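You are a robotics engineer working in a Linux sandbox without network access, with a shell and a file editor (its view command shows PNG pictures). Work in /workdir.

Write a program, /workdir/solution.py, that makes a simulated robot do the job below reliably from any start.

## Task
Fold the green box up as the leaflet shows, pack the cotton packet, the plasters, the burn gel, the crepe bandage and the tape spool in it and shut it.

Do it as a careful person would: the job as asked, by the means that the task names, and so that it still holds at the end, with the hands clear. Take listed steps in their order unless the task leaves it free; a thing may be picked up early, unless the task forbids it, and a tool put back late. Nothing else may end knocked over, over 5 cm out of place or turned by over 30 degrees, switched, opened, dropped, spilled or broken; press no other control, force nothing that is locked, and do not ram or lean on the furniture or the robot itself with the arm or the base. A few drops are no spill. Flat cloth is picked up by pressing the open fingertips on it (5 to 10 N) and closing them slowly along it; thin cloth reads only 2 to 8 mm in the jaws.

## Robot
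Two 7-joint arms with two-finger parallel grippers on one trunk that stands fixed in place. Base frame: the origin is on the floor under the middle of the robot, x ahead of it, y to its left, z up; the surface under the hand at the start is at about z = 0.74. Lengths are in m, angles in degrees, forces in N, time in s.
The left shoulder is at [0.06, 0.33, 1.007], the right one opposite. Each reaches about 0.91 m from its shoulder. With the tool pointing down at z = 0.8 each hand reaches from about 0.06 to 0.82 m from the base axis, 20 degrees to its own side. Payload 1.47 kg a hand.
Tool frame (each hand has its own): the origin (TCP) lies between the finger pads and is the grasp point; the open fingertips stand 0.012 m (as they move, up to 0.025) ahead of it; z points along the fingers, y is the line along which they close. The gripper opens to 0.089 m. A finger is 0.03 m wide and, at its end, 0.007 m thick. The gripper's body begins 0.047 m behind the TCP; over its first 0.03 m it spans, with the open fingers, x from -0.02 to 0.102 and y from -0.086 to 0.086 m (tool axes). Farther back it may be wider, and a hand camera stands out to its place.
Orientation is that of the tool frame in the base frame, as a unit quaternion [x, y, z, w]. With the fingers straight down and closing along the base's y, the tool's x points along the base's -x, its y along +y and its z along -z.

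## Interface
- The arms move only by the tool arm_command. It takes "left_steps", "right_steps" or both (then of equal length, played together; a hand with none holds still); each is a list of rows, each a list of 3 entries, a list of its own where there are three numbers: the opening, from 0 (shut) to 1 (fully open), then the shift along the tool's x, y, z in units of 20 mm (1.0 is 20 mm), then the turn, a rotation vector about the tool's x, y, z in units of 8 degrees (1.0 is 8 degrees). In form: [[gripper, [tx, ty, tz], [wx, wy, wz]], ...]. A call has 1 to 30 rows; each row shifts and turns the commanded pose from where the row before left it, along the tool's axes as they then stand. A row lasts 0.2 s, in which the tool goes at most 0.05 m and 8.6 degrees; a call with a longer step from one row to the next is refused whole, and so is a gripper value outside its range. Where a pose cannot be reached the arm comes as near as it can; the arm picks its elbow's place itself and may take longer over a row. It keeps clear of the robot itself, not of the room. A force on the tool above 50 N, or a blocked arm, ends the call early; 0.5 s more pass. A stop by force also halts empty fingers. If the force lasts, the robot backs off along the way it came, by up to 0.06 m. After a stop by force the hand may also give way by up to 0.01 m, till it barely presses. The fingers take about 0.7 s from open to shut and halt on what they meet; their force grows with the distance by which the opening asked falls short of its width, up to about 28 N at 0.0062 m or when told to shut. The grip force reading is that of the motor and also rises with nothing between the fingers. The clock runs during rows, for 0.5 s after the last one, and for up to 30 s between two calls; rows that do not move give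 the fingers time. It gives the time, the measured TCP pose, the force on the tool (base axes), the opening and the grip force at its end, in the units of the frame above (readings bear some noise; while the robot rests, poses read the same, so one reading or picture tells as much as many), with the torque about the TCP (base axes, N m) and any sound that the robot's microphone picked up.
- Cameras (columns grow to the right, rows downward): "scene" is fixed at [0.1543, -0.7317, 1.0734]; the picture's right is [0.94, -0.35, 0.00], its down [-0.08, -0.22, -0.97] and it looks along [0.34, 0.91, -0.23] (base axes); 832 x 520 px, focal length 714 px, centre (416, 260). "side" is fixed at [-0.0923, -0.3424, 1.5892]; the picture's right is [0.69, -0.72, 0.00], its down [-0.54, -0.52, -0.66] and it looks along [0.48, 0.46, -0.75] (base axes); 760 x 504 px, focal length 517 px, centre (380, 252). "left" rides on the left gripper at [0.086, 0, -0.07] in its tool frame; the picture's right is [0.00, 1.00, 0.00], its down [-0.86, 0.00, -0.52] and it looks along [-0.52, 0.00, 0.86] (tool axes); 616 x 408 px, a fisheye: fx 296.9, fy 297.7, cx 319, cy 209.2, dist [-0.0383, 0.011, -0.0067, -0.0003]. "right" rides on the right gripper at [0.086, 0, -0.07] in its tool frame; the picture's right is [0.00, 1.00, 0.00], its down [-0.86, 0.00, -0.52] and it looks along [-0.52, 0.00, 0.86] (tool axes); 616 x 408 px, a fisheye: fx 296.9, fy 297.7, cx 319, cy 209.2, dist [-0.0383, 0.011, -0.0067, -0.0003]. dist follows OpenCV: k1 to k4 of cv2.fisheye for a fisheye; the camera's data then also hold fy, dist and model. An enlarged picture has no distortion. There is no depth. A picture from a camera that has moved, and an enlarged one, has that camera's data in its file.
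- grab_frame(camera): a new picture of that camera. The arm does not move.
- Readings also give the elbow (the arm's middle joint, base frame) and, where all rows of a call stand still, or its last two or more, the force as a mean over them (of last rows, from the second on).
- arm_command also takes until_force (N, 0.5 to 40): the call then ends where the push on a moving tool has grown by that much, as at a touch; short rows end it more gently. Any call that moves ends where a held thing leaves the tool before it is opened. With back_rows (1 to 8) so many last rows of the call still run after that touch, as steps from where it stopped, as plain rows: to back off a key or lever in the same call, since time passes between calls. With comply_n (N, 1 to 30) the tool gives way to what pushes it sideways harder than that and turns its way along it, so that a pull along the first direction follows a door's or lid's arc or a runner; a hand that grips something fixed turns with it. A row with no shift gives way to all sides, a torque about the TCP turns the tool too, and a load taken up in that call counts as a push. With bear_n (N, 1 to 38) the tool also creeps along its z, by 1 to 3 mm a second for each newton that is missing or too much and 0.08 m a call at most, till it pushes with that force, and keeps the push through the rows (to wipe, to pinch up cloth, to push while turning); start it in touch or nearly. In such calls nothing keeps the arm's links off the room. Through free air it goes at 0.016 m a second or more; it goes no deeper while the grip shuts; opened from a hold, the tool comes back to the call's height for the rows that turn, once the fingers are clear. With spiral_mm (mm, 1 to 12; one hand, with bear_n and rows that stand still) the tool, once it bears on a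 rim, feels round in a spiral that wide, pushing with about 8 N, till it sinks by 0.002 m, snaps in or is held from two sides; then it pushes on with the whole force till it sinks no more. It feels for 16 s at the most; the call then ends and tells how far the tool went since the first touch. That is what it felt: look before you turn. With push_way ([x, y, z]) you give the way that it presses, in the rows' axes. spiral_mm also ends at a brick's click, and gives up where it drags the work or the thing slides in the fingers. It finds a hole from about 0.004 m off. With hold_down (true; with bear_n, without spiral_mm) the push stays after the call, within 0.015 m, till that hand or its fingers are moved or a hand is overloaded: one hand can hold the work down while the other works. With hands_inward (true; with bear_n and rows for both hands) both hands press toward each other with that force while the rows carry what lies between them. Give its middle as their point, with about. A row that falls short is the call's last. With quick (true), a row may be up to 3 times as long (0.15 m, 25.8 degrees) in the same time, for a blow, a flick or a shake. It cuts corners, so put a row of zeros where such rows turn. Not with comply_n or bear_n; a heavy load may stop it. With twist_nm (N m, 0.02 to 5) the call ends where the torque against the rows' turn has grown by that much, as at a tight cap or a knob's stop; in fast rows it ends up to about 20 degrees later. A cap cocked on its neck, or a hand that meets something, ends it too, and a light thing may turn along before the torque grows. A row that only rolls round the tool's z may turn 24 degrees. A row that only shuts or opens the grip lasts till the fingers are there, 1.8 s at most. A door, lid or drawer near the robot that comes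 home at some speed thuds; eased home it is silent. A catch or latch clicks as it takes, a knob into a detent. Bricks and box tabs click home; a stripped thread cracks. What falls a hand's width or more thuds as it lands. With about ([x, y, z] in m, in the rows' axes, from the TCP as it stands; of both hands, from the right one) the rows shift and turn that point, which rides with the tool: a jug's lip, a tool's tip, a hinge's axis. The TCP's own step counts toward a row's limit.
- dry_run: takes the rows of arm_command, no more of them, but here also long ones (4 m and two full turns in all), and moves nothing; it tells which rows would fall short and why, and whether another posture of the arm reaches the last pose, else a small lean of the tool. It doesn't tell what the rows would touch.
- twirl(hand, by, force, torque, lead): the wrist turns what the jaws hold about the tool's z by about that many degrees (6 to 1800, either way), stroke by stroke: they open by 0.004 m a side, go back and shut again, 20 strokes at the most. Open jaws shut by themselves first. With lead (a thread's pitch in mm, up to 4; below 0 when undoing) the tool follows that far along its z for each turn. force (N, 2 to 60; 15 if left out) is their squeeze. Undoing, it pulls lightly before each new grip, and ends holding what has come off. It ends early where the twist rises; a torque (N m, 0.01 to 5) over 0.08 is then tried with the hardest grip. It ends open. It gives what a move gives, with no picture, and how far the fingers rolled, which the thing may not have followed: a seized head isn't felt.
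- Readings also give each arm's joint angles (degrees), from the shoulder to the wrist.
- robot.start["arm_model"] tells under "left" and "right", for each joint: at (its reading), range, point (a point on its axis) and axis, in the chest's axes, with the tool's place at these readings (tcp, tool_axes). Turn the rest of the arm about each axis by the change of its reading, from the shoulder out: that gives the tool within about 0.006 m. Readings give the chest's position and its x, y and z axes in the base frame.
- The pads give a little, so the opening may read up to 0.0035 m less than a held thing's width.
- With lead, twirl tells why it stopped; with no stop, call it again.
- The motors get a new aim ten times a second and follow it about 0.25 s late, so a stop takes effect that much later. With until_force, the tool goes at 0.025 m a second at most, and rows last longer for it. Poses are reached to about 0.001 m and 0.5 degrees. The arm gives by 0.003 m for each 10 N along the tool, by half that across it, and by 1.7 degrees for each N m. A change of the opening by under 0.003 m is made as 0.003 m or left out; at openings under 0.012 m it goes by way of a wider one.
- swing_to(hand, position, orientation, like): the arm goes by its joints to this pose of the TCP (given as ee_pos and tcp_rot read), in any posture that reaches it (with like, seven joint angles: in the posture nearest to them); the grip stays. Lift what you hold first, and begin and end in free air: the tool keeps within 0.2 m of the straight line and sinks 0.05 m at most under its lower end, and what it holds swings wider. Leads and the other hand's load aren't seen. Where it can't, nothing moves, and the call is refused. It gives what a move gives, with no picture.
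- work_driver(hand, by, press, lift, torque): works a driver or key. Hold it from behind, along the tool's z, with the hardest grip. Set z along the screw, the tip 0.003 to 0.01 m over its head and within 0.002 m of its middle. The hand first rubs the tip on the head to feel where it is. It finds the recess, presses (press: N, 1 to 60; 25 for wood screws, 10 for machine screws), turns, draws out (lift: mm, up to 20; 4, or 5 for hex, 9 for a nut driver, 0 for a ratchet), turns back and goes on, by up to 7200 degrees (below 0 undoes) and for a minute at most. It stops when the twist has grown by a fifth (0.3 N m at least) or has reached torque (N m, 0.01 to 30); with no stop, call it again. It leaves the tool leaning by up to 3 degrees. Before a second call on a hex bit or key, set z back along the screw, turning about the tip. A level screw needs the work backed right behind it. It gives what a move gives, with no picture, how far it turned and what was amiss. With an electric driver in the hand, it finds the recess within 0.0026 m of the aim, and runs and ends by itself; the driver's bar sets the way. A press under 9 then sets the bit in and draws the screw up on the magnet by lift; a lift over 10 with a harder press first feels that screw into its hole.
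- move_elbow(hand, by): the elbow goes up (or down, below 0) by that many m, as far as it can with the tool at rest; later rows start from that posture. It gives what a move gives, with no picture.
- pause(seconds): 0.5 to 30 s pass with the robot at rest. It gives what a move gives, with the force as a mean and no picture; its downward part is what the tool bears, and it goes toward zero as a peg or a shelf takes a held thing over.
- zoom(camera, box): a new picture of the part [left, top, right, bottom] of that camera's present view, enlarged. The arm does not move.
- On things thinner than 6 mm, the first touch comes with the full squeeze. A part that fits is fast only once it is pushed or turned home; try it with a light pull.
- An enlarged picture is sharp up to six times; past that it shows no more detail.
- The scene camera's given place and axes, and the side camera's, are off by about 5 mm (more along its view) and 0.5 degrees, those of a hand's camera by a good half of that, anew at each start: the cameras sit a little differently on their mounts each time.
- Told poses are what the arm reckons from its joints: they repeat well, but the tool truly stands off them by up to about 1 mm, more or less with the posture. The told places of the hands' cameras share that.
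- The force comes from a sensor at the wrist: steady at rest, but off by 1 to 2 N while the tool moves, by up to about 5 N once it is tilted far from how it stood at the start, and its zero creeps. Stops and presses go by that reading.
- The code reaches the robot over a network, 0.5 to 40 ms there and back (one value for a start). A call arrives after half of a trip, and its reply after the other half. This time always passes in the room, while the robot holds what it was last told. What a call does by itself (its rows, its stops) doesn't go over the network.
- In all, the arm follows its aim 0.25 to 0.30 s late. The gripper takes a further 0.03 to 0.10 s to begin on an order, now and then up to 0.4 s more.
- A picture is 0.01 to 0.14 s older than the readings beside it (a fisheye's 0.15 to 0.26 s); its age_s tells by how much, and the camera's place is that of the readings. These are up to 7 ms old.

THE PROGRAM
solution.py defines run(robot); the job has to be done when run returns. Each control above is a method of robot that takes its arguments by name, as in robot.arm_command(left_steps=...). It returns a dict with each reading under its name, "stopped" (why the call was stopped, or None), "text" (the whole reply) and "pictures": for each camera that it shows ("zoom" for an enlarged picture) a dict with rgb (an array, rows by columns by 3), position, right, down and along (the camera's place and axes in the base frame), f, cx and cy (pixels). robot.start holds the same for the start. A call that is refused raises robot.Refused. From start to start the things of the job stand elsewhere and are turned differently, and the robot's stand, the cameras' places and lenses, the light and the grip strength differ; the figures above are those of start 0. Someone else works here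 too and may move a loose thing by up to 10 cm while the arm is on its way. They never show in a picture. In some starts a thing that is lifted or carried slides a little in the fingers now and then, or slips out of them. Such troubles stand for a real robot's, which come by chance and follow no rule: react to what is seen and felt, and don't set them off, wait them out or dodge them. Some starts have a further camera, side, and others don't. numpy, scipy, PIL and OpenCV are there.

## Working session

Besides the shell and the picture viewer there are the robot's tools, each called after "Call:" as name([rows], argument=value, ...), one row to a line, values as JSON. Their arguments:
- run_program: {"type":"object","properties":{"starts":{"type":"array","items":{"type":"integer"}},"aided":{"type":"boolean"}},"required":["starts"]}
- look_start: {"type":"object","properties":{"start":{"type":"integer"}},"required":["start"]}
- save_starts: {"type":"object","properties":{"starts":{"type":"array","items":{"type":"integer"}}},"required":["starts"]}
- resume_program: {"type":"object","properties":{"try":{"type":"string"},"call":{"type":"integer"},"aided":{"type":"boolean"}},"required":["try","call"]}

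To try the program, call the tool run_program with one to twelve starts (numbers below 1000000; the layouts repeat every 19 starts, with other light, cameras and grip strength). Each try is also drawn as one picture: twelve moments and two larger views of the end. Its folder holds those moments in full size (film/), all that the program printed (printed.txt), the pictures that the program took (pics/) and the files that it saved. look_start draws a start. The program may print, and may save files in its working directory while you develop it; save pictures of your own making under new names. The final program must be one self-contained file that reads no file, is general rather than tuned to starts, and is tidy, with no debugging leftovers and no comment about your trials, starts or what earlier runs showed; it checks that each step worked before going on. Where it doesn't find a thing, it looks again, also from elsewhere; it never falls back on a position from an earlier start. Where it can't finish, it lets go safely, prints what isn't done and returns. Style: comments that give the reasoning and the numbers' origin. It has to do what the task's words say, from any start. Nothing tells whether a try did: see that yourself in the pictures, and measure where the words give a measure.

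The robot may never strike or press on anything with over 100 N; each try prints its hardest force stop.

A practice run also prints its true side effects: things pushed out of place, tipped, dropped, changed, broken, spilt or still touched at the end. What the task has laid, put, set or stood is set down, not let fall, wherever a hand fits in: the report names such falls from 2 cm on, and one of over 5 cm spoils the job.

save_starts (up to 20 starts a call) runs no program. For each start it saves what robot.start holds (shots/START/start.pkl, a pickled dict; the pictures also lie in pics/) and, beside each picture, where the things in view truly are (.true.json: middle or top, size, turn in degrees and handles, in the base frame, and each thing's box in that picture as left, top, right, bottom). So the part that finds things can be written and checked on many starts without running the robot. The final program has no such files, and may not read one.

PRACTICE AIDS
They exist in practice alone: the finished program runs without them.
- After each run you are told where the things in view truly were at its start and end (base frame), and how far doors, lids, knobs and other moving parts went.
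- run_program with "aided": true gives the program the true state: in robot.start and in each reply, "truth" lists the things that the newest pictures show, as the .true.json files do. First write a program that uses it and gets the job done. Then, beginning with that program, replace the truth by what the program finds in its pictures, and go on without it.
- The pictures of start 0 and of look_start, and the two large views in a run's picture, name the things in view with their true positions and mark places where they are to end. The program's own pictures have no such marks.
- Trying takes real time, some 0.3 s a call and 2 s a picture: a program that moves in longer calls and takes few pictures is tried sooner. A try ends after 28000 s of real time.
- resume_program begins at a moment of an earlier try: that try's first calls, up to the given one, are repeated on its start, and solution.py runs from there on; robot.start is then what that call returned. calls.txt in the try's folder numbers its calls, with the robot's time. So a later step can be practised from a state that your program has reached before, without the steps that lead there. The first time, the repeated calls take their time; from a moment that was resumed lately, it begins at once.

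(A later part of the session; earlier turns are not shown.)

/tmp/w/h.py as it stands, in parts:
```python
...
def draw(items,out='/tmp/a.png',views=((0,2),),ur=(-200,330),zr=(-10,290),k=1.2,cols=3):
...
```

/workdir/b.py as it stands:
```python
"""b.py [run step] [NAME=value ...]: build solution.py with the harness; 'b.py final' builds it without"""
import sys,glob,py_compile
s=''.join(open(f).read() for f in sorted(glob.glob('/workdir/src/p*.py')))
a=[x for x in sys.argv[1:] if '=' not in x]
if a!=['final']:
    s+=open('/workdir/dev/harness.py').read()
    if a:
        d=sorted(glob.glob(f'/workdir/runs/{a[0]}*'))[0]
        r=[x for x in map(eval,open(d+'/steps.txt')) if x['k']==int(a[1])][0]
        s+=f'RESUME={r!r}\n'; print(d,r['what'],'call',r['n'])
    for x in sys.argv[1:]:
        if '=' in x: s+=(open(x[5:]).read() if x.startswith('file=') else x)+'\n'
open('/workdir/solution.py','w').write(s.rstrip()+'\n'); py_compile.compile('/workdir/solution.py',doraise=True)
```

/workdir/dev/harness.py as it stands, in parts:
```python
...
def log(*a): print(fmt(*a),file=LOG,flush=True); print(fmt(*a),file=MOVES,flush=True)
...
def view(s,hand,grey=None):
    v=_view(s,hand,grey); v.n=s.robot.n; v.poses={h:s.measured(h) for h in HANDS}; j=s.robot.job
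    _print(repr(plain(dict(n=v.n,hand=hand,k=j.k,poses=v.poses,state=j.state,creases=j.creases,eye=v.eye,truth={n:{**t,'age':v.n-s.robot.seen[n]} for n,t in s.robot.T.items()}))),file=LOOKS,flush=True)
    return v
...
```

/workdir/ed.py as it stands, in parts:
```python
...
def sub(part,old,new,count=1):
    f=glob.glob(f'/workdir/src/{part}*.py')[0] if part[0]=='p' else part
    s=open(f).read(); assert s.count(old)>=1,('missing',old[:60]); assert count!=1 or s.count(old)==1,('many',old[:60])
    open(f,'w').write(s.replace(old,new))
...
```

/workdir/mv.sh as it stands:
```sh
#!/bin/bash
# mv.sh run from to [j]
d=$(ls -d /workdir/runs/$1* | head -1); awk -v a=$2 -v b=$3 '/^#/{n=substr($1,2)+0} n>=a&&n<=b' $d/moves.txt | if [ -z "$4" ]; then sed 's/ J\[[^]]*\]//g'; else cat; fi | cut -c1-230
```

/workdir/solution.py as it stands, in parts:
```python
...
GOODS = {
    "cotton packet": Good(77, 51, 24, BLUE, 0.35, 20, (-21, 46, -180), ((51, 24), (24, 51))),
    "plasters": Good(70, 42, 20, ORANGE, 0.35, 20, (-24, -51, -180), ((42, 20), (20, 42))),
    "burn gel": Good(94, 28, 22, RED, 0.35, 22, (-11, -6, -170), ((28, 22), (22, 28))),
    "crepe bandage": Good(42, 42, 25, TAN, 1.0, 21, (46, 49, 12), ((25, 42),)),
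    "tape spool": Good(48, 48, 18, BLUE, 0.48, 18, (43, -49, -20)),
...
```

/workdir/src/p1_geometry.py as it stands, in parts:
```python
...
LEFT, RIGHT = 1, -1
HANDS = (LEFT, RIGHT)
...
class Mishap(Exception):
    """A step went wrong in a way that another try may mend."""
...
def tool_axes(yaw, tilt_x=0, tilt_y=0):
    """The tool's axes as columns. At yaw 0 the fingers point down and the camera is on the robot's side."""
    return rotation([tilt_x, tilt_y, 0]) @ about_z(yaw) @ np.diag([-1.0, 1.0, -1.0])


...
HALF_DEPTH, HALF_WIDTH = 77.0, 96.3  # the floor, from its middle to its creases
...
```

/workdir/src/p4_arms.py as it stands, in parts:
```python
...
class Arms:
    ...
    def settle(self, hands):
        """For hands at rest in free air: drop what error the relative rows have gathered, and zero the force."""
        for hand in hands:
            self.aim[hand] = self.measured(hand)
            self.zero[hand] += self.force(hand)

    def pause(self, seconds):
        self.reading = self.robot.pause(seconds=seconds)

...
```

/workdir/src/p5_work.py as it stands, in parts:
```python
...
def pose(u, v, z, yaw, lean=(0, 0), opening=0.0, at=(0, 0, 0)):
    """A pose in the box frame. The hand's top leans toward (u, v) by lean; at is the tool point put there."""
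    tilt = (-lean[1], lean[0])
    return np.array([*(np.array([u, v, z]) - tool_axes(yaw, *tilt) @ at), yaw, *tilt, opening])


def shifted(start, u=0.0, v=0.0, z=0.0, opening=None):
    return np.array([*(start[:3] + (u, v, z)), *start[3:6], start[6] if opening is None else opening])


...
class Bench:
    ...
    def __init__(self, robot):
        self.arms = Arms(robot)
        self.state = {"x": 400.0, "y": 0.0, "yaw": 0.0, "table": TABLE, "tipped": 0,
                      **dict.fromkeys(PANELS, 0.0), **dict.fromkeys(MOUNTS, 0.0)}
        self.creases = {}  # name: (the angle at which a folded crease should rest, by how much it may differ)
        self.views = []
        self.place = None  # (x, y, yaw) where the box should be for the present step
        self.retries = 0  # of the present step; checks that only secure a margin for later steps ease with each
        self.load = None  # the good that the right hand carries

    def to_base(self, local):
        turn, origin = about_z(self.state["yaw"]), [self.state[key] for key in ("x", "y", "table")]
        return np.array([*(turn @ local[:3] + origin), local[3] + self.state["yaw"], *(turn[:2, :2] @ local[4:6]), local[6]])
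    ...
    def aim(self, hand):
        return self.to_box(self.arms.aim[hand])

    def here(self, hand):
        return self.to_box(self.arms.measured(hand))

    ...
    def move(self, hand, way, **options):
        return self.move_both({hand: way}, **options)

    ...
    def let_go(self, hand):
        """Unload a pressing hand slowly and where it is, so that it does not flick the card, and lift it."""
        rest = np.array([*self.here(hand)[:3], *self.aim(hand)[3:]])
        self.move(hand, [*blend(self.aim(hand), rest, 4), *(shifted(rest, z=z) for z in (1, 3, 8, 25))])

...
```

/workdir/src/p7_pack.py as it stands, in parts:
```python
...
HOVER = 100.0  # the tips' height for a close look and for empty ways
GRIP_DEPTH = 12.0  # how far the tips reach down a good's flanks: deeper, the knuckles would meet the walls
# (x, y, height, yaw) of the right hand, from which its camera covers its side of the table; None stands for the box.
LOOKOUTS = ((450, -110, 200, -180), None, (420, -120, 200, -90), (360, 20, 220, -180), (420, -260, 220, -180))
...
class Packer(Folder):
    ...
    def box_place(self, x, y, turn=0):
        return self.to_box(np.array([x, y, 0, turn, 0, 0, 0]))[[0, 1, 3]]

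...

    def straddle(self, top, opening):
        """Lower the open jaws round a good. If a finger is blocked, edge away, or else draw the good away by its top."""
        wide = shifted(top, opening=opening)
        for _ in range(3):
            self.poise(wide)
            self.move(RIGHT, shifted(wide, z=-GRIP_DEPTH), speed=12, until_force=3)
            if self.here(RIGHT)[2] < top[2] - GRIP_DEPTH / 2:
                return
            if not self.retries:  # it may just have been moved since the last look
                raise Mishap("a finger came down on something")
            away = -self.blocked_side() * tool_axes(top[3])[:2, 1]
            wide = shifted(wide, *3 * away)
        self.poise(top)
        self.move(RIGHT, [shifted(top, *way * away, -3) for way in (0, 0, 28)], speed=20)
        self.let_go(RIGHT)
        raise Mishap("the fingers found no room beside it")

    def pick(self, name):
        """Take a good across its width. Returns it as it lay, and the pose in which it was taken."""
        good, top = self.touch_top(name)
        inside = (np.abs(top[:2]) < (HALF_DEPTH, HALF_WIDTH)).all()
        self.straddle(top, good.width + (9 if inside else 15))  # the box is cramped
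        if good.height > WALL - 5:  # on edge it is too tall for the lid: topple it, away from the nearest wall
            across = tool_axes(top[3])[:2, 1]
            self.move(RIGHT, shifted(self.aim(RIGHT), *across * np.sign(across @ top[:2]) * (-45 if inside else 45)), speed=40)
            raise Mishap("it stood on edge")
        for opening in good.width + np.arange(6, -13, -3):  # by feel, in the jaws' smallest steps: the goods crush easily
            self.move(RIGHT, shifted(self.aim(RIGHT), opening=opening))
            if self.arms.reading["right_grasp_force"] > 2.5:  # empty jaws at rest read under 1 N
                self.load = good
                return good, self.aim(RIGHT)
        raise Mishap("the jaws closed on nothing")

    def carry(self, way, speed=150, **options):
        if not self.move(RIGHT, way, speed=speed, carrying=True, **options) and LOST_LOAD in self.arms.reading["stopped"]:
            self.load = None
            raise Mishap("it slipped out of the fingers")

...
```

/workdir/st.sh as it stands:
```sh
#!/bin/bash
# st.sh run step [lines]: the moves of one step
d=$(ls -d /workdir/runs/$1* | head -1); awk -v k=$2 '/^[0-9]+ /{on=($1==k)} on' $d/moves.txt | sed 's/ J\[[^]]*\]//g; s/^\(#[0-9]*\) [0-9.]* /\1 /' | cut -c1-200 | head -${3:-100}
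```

```bash
cd /workdir && ls runs/104_start17/pics | wc -l; ls runs/104_start17/pics | grep -E '^(08[4-9]|8[4-9])' | grep png | head -40; cat t/base.py; ls dev; ./mv.sh 104_start17 838 850
```

```text
420
850_left.png
851_right.png
852_right.png
873_right.png
875_left.png
876_right.png
882_right.png
885_right.png
897_left.png
898_right.png
899_right.png
import glob,json,pickle,time,sys,os
for f in sorted(glob.glob('/workdir/src/p*.py')): exec(compile(open(f).read(),f,'exec'))
np.set_printoptions(precision=1,suppress=True,linewidth=200)
def rpose(s,h):
    n=SIDE[h]; A=Rotation.from_quat(s[n+'_tcp_rot']).as_matrix(); g=s[n+'_grip_width']*1000
    return np.r_[np.array(s[n+'_ee_pos'])*1000+A[:,2]*tip_lead(g),0,0,0,g]
def state0(): return {'x':400,'y':100,'yaw':0,'table':TABLE,'tipped':0,**dict.fromkeys(PANELS,0.),**dict.fromkeys(MOUNTS,0.)}
def startviews(n):
    s=pickle.load(open(f'/workdir/shots/{n}/start.pkl','rb')); T={}
    for f in glob.glob(f'/workdir/shots/{n}/pics/*.true.json'):
        d=json.load(open(f))
        for t in (d if isinstance(d,list) else d.get('things',d)):
            if 'centre' in t: T[t['name']]={**T.get(t['name'],{}),**t}
    hp={h:rpose(s,h) for h in HANDS}
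    return [View(h,s['pictures'][SIDE[h]],hp) for h in HANDS],T,s
def draw(v,st,k=2):
    im=np.clip(v.rgb*170,0,255).astype(np.uint8); im[v.clear<.5]=im[v.clear<.5]//2+np.array([50,0,50],np.uint8)
    im=cv2.resize(im,None,fx=k,fy=k,interpolation=cv2.INTER_CUBIC); o=v.outlines(st)
    for p in np.split(o,PANEL_ENDS[:-1]): cv2.polylines(im,[np.round(((p+.5)*k-.5)*8).astype(np.int32)],True,(255,255,0),1,cv2.LINE_AA,3)
    pc,n,pl,f=match_edges(v,st,5); m=edge_middles(o)[pc]
    for a,b,ok in zip(m,pl,f): cv2.circle(im,tuple(np.round((b+.5)*k-.5).astype(int).tolist()),2,(0,0,255) if ok and np.linalg.norm(a-b)<2 else (255,0,0),-1)
    return im[...,::-1]
class Run:
    def __init__(s,name):
        s.d=sorted(glob.glob(f'/workdir/runs/{name}*'))[0]; s.L={r['n']:r for r in map(eval,open(s.d+'/looks.txt'))}
        s.P=[(f,json.load(open(f))) for f in sorted(glob.glob(s.d+'/pics/*[tf]t.json')+glob.glob(s.d+'/pics/*right.json')) if '000_' not in f]
        s.P.sort(key=lambda x:int(os.path.basename(x[0]).split('_')[0])); s.F={}; i=0
        for n,r in s.L.items():
            while np.abs(np.array(s.P[i][1]['position'])*1000-r['eye']).max()>0.3: i+=1
            s.F[n]=s.P[i]; i+=1
    def view(s,n,grey=None):
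        f,j=s.F[n]; r=s.L[n]
        return View(r['hand'],{**j,'rgb':cv2.imread(f[:-4]+'png')[...,::-1]},{h:np.array(p) for h,p in r['poses'].items()},grey)
    def pairs(s): return [n for n in s.L if n-1 in s.L and s.L[n]['hand']==-1 and s.L[n-1]['hand']==1]
    def err(s,n,st):
        T=s.L[n]['truth']; fr=panel_frames(st); E=[fr['floor'][1]-np.array(T['green box']['centre'])*1000] if T['green box']['age']<4 else []
        for k in ('back wall','front wall','left side','right side')[:1 if st['tipped'] else 4]:
            t=T.get('green box '+k)
            if t and t['age']<4 and 'pivot' in t: E.append(fr[k][0][:,:2]@PANELS[k][1]+fr[k][1]-np.array(t['pivot'])*1000)
        return np.r_[np.mean(E,0)[:2],st['yaw']-T['green box']['yaw']-90]
e1.py
e2.py
e3.py
e4.py
e5.py
e6.py
film.py
final_115.py
final_120.py
harness.py
lib.py
model.py
ops.py
r.py
short.py
src_bak_099
src_bak_112
src_bak_115
src_bak_120
x.py
#839 1224.8 R [42.3,-97.8,73.2] F [0,-0.3,0.1] g47.5/17.0 
   moved tape spool [-3,-11,-52] 90
#840 1226.0 R [41.8,-98.2,72.6] F [0,0,0.2] g60.8/0.0 
  DROP tape spool box [43,-98] -> [37.9,-108.7] z 24.0 tilt 90 yaw -1.0 age 0
>> Trouble with packing the tape spool: test drop
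#845 1228.4 L [-4.4,237.8,253.5] F [0,-0.3,0] g88.9/0.1 
#846 1229.7 R [40.8,-98.8,72.5] F [0.1,-0.3,0] g72.7/0.1 
#847 1230.5 L [-4.4,237.8,253.5] F [-0.1,-0.1,0] g88.9/0.0 
#848 1233.0 R [40.4,-98.4,253.2] F [0.1,-0.3,-0.1] g72.7/0.1 
#849 1235.1 L [46.2,132.6,253.6] F [-0.3,-0.1,0] g88.9/0.1 
#850 1238.8 R [47.2,-188.1,247.6] F [0.4,0.2,-0.4] g72.7/0.1 
```

View /workdir/runs/104_start17/s1193_fail.jpg

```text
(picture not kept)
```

```bash
cd /workdir && tail -22 runs/104_start17/solution.py | cut -c1-260; ls t; cat ed.py
```

```text
    except Done: pass
    log('end',spy.n,'real %.0f'%(time.time()-t0))
RESUME={'k': 19, 'what': 'packing the cotton packet', 'n': 353, 'aim': {1: [353.91143245937997, 392.51198759054114, 945.4557599529081, 178.2309467118075, 0.0, 0.0, 30.0], -1: [390.0, 58.7, 945.4557599529081, -180.0, 0.0, -15.0, 32.0]}, 'zero': {1: [-0.4, 0.1, 
STOP_AFTER=25
SNAP=(25,)
# DROPS: name -> list of (where, du, dv); where: 'box' or another good's name. One entry is used up per attempt.
_held=Packer.is_held
def held(s,good):
    ok=_held(s,good); name=[n for n,g in GOODS.items() if g.slot==good.slot][0]
    if ok and DROPS.get(name):
        w,du,dv=DROPS[name].pop(0); T=s.arms.robot.T
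        p=np.array([du,dv])+(s.box_place(*np.array(T[w]['centre'][:2])*1000)[:2] if w!='box' else 0)
        foot=67 if p[1]>-150 else 45; a=s.aim(RIGHT); z=foot+good.height-GRIP_DEPTH
        s.carry([np.r_[a[:2],max(z,a[2]),a[3:]],np.r_[p,z,a[3:]]])
        s.move(RIGHT,[shifted(s.aim(RIGHT),opening=a[6]+16)]*3); s.loaded=False
        s.arms.pause(1); s.arms.view(RIGHT,s.grey); s.snap('drop',('side',) if 'side' in s.arms.robot.start['pictures'] or SIDECAM else ('scene',),170); t=T[name]
        log('  DROP',name,w,p,'->',s.box_place(*np.array(t['centre'][:2])*1000)[:2],'z',t['centre'][2]*1000-740,'tilt',t.get('tilt'),'yaw',t.get('yaw'),'age',s.arms.robot.n-s.arms.robot.seen[name])
        raise Mishap('test drop')
    return ok
Packer.is_held=held; SIDECAM=True

DROPS={'cotton packet':[('box',-21,-86)],'plasters':[('box',-24,-90)],'burn gel':[('box',-11,-42)],'crepe bandage':[('box',42,-2)],'tape spool':[('box',43,-98)]}
base.py
ev.py
flat.py
g2.py
g3.py
g4.py
g5.py
g6.py
g7.py
goods0.py
goods1.py
grip.py
gv.py
held.py
iw.py
lift.py
q.py
rf.py
show.py
"""usage in python: from ed import sub; sub('p6',old,new)"""
import glob
def sub(part,old,new,count=1):
    f=glob.glob(f'/workdir/src/{part}*.py')[0] if part[0]=='p' else part
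    s=open(f).read(); assert s.count(old)>=1,('missing',old[:60]); assert count!=1 or s.count(old)==1,('many',old[:60])
    open(f,'w').write(s.replace(old,new))
def redef(part,name,new):
    """replace a def (method or function) by new text"""
    import re
    f=glob.glob(f'/workdir/src/{part}*.py')[0]; s=open(f).read()
    m=re.search(rf'^( *)def {name}\(.*?\n(?=\n+(?! {{0,}}\n) {{0,4}}\S|\Z)' if re.search(rf'^    def {name}\(',s,re.M) else rf'^()def {name}\(.*?\n(?=\n+\S|\n*\Z)',s,re.M|re.S)
    tail=s[m.end():] or '\n\n'
    open(f,'w').write(s[:m.start()]+new.strip('\n')+'\n'+tail)
```

```bash
cd /workdir && cp -r src dev/src_bak_127 && python3 - <<'E'
from ed import *
sub('p7','''    def straddle(self, top, opening):''','''    def draw(self, top, way):
        """Draw a good along by its top, with the fingertips pressed on it."""
        self.move(RIGHT, [shifted(top, *share * way, -3) for share in (0, 0, 1)], speed=20)
        self.let_go(RIGHT)

    def straddle(self, top, opening):''')
sub('p7','''        self.move(RIGHT, [shifted(top, *way * away, -3) for way in (0, 0, 28)], speed=20)
        self.let_go(RIGHT)
        raise''','''        self.draw(top, 28 * away)
        raise''')
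sub('p7','''    def carry(self, way, speed=150, **options):
''','''    def clear_wall(self):
        """What slips on its way over the wall may stay propped on it, where it can be neither recognised nor gripped.

        The shut fingers feel down either side of the wall, to 6 mm over a lying good, and topple what they meet.
        """
        u, _, _, yaw = self.aim(RIGHT)[:4]
        for side in (-1, 1):
            over = pose(u, -HALF_WIDTH + 17 * side, HOVER, 180 * round(yaw / 180))
            self.move(RIGHT, [shifted(self.aim(RIGHT), z=HOVER - self.aim(RIGHT)[2]), over])
            if not self.move(RIGHT, shifted(over, z=34 - HOVER), speed=15, until_force=2):
                self.draw(self.here(RIGHT), np.array([0, TOPPLE * side]))
                return

    def carry(self, way, speed=150, **options):
        crossing = self.aim(RIGHT)[1] < -HALF_WIDTH < np.atleast_2d(way)[-1, 1]
''')
sub('p7','''            self.load = None
            raise Mishap("it slipped''','''            self.load = None
            if crossing:
                self.clear_wall()
            raise Mishap("it slipped''')
sub('p7','''# (x, y, height, yaw) of the right''','''TOPPLE = 45.0  # how far the top of a good on edge is pushed to tip it over
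# (x, y, height, yaw) of the right''')
sub('p7','''            across = tool_axes(top[3])[:2, 1]
            self.move(RIGHT, shifted(self.aim(RIGHT), *across * np.sign(across @ top[:2]) * (-45 if inside else 45)), speed=40)''','''            across = tool_axes(top[3])[:2, 1]
            away = across * np.sign(across @ top[:2]) * (-1 if inside else 1)
            self.move(RIGHT, shifted(self.aim(RIGHT), *TOPPLE * away), speed=40)''')
E
cat > dev/drop.py <<'E'
# DROPS: name -> list of v at which it is let go on the way over the wall
_held=Packer.is_held
def held(s,good):
    ok=_held(s,good); name=[n for n,g in GOODS.items() if g.slot==good.slot][0]
    if ok and DROPS.get(name):
        p=np.array([good.slot[0],DROPS[name].pop(0)]); T=s.arms.robot.T
        a=s.aim(RIGHT); z=67+good.height-GRIP_DEPTH
        s.carry([np.r_[a[:2],max(z,a[2]),a[3:]],np.r_[p,z,a[3:]]])
        s.move(RIGHT,[shifted(s.aim(RIGHT),opening=a[6]+16)]*3); s.load=None
        def tell(tag):
            s.arms.pause(1); s.arms.view(RIGHT,s.grey); s.arms.robot.grab_frame(camera='scene'); t=T[name]
            log('  '+tag,name,p,'->',s.box_place(*np.array(t['centre'][:2])*1000)[:2],'z',t['centre'][2]*1000-740,'tilt',t.get('tilt'),'yaw',t.get('yaw'),'age',s.arms.robot.n-s.arms.robot.seen[name])
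        tell('DROP'); s.clear_wall(); tell('THEN')
        raise Mishap('test drop')
    return ok
Packer.is_held=held
E
cat > dev/once.py <<'E'
_pack=Packer.pack; FIRST=[1]
def pack(s,name):
    if FIRST:
        FIRST.pop(); s.arms.aim[RIGHT][6]=48; s.arms.aim[LEFT][3]=265; s.arms.settle(HANDS); s.state.update(x=392,y=156,yaw=0); s.clear_wall(); raise Mishap('test')
    return _pack(s,name)
Packer.pack=pack
E
python3 b.py 127_start2004 19 SETTLE=1 STOP_AFTER=19 "SNAP=(19,)" file=dev/once.py
```

```text
/workdir/runs/127_start2004 packing the cotton packet call 355
```

Call:
resume_program(try="127_start2004", call=380, aided=true)

```text
start 2004: the program ran to its end; ended at 623 s after 50 calls; force stops 0; side effects: none; picture: runs/128_start2004/film.png
truly, at the start (base frame, m): green box middle [0.425, 0.153, 0.741], turned -107.0 degrees; cotton packet middle [0.506, -0.079, 0.761], turned -80.0 degrees; green box inside top [0.427, 0.152, 0.743], turned -107.0 degrees; plasters middle [0.427, -0.172, 0.759], turned -94.0 degrees; burn gel middle [0.318, -0.128, 0.76], turned -84.0 degrees; crepe bandage middle [0.51, -0.175, 0.761], turned -88.0 degrees; tape spool middle [0.409, -0.074, 0.758], turned -88.0 degrees; green box back wall middle [0.524, 0.122, 0.741], turned to -0.0 degrees (shut 90.0, open 0.0); green box right side middle [0.389, 0.035, 0.741], turned to 0.0 degrees (shut 90.0, open 0.0); green box front wall middle [0.326, 0.183, 0.741], turned to -0.0 degrees (shut 90.0, open 0.0); green box left side middle [0.461, 0.27, 0.741], turned to 0.0 degrees (shut 90.0, open 0.0); green box right back ear middle [0.487, 0.005, 0.741], turned to 0.0 degrees (shut 90.0, open 0.0); green box wall top middle [0.298, 0.192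, 0.741], turned to -0.0 degrees (shut 90.0, open 0.0); green box left back ear middle [0.559, 0.24, 0.741], turned to 0.0 degrees (shut 90.0, open 0.0); green box right front ear middle [0.291, 0.065, 0.741], turned to -0.0 degrees (shut 90.0, open 0.0); green box lid middle [0.617, 0.093, 0.741], turned to 0.0 degrees (shut 90.0, open 0.0)
truly, at the end (base frame, m): green box middle [0.393, 0.174, 0.741], turned -94.0 degrees; cotton packet middle [0.375, 0.221, 0.755], turned -4.0 degrees; green box inside top [0.395, 0.174, 0.743], turned -94.0 degrees; plasters middle [0.427, -0.172, 0.759], turned -94.0 degrees; burn gel middle [0.318, -0.128, 0.76], turned -84.0 degrees; crepe bandage middle [0.51, -0.175, 0.761], turned -88.0 degrees; tape spool middle [0.409, -0.074, 0.758], turned -88.0 degrees; green box wall top middle [0.32, 0.179, 0.794], turned to 93.5 degrees (shut 90.0, open 0.0); green box inner wall middle [0.324, 0.179, 0.768], turned to 85.7 degrees (shut 90.0, open 0.0); green box front wall middle [0.317, 0.18, 0.768], turned to 89.5 degrees (shut 90.0, open 0.0); green box left side middle [0.4, 0.27, 0.768], turned to 91.3 degrees (shut 90.0, open 0.0); green box right side middle [0.387, 0.078, 0.768], turned to 90.8 degrees (shut 90.0, open 0.0); green box left back ear middle [0.472, 0.235, 0.767], turned to 87.9 degrees (shut 90.0, open 0.0); green box right back ear middle [0.461, 0.102, 0.768], turned to 91.4 degrees (shut 90.0, open 0.0); green box back wall middle [0.491, 0.167, 0.758], turned to 37.3 degrees (shut 90.0, open 0.0); green box lid middle [0.569, 0.162, 0.816], turned to -0.7 degrees (shut 90.0, open 0.0)
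truly, parts that move: green box back wall turns from 90 (shut) to 0 (open) degrees: -0 at the start, -0 to 40.9 on the way, 37.3 at the end; green box right side turns from 90 (shut) to 0 (open) degrees: 0 at the start, 0 to 157.7 on the way, 90.8 at the end; green box front wall turns from 90 (shut) to 0 (open) degrees: -0 at the start, -0 to 90.6 on the way, 89.5 at the end; green box left side turns from 90 (shut) to 0 (open) degrees: 0 at the start, 0 to 156.4 on the way, 91.3 at the end; green box right back ear turns from 90 (shut) to 0 (open) degrees: 0 at the start, -68.2 to 166.8 on the way, 91.4 at the end; green box wall top turns from 90 (shut) to 0 (open) degrees: -0 at the start, -0 to 97.6 on the way, 93.5 at the end; green box left back ear turns from 90 (shut) to 0 (open) degrees: 0 at the start, -63.8 to 163.4 on the way, 87.9 at the end; green box right front ear turns from 90 (shut) to 0 (open) degrees: -0 at the start, -68.3 to 162.1 on the way, 89.6 at the end
Trouble with packing the cotton packet: test
```

```bash
cd /workdir; ls runs | tail -3; ./st.sh 128_start2004 19 70; grep -n "clear_wall\|TOPPLE" src/p7_pack.py
```

```text
127_start2007
127_start2008
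128_start2004
19 packing the cotton packet #355 t554
#356 R [-21,-113.2,100.2] F [0.1,0.4,0.1] g0.0/20.2 FW=90 WT=94 IW=86 BW=38 LS=91 LFE=90 RS=91 RFE=90 RBE=91 RW=91 box [390,155,0,0] 
   moved cotton packet [0,0,-16] 0
#357 R [-20.4,-112.8,53.7] F [-0.2,0.5,0] g0.0/20.6 row 18 (right hand): the force on the tool changed by as mu
#358 R [-20.6,-157.2,50.5] F [0,0.4,0] g0.0/20.4 
#359 R [-21.3,-157.6,76] F [-0.1,0.4,-0.2] g0.0/20.7 
>> Trouble with packing the cotton packet: test
#360 L [-43.6,238.5,205.8] F [-0.2,0.3,0.1] g42.5/0.1 
#361 R [-21.3,-157.3,75.7] F [-0.2,0.3,0] g12.1/0.1 
#362 L [-43.9,238.5,251.9] F [0,0.1,-0.3] g42.5/0.0 
#363 R [-22.2,-158.3,252.5] F [0,0.6,-0.2] g12.1/0.1 
#364 L [47.6,134.5,240.3] F [0,0.4,0.2] g42.5/0.1 FLAP=56 LBE=88 LW=93 
#365 R [48.1,-186.1,238.9] F [0.2,0.7,0.2] g12.1/0.0 
#366 R [57.5,-265.4,200.5] F [-0.1,0,-0.3] g88.7/0.0 
#367 R [57.5,-265.3,200.3] F [-0.2,-0.1,-0.3] g88.7/0.1 
#368 L [0.5,239.7,202.2] F [0,0,-0.2] g88.7/0.0 
#369 R [58.2,-266.7,200.4] F [0,0.1,0] g88.7/0.1 
  search 70 [397.9,-3.1,-179.8] (24,51) 9.0
#373 R [-49.1,-158,100] F [0,0.3,0.1] g20.1/0.1 
  hover 64 [380.2,27.5,0.4] (51,24) 9.0
#376 R [-66.3,-128.6,99.7] F [-0.3,-0.2,0.5] g20.1/0.1 
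  hover 64 [379.7,28.8,0.8] (51,24) 9.0
#379 R [-11.2,-127.9,68.3] F [-0.1,0.1,0.3] g27.3/0.2 
#380 R [-11.4,-128.2,23.4] F [-0.1,0.1,0.1] g27.3/0.0 row 24 (right hand): the force on the tool changed by as mu
  top 73 [378.2,28.2,0.3] (51,24) -0.6
  top 42 [377.3,22.6,-173.2] (51,24) -0.6
  top 71 [377.6,11.4,-179.6] (24,51) -27.6
#381 R [-13.7,-127.5,33.4] F [0,0.1,0.1] g66.0/0.1 box [393,174,0,-4] 
#382 R [-13.5,-127.2,12.7] F [0.1,-0.2,0.5] g66.0/0.0 row 10 (right hand): the force on the tool changed by as mu
#383 R [-13.6,-128.2,12.7] F [0.1,0.1,0] g57.3/0.0 
#384 R [-13.6,-128.2,12.2] F [0.1,0.1,0] g53.9/0.0 
#385 R [-13.7,-128,12.8] F [0.1,-0.1,-0.1] g51.5/0.7 
#386 R [-13.8,-127.7,12.7] F [0.1,-0.1,0.6] g48.4/2.6 
   moved cotton packet [1,-1,65] 1
#387 R [-13.2,-128.5,78.1] F [-0.1,0.1,-0.1] g48.4/2.1 
  look 390 [395,175,-4] q0.99 err [1.4,0.3,0.3] FW=87(90) WT=92(94) IW=87(86) BW=38(37) FLAP=58 LS=92 LFE=89 LBE=89 LW=90 RS=91(91) RFE=89(90) RBE=89(91) RW=90(91)
  held 58 [377.3,28.6,0] (51,24) 67.4
   moved cotton packet [-2,194,0] 0
#392 R [-21.1,45.1,78.8] F [0,-0.1,-0.1] g48.4/2.8 
   moved cotton packet [-1,-1,-63] 0
#393 R [-21.3,44.7,15.2] F [0,0,0] g48.4/2.4 row 18 (right hand): the force on the tool changed by as mu
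#394 R [-21.2,44.8,15.8] F [-0.1,0.1,0.2] g56.4/0.0 
#395 R [-21.6,44.4,100.8] F [0,0,0.2] g56.4/0.0 
#396 R [-0.9,0.9,130.3] F [0,0,0] g88.7/0.1 
  look 401 [395,173,-4] q0.99 err [1.1,-1,0.4]
  top 75 [377.1,221.2,-3.9] (51,24) 3.0
  top 0 [315,93.7,-175] (42,20) 3.0
  top 0 [315,93.7,-175] (28,22) 3.0
  top 5 [471.1,227.5,-114.9] (25,42) 3.0
  top 39 [394.1,215,-190] (48,18) 3.0
end 405 real 55
8:TOPPLE = 45.0  # how far the top of a good on edge is pushed to tip it over
146:            self.move(RIGHT, shifted(self.aim(RIGHT), *TOPPLE * away), speed=40)
155:    def clear_wall(self):
165:                self.draw(self.here(RIGHT), np.array([0, TOPPLE * side]))
173:                self.clear_wall()
```

```bash
cd /workdir && python3 b.py file=dev/drop.py "DROPS={n:[float(np.random.default_rng().uniform(-116,-84))] for n in GOODS}" "SNAP=(25,)" && tail -3 solution.py
```

```text
DROPS={n:[float(np.random.default_rng().uniform(-116,-84))] for n in GOODS}
SNAP=(25,)
```

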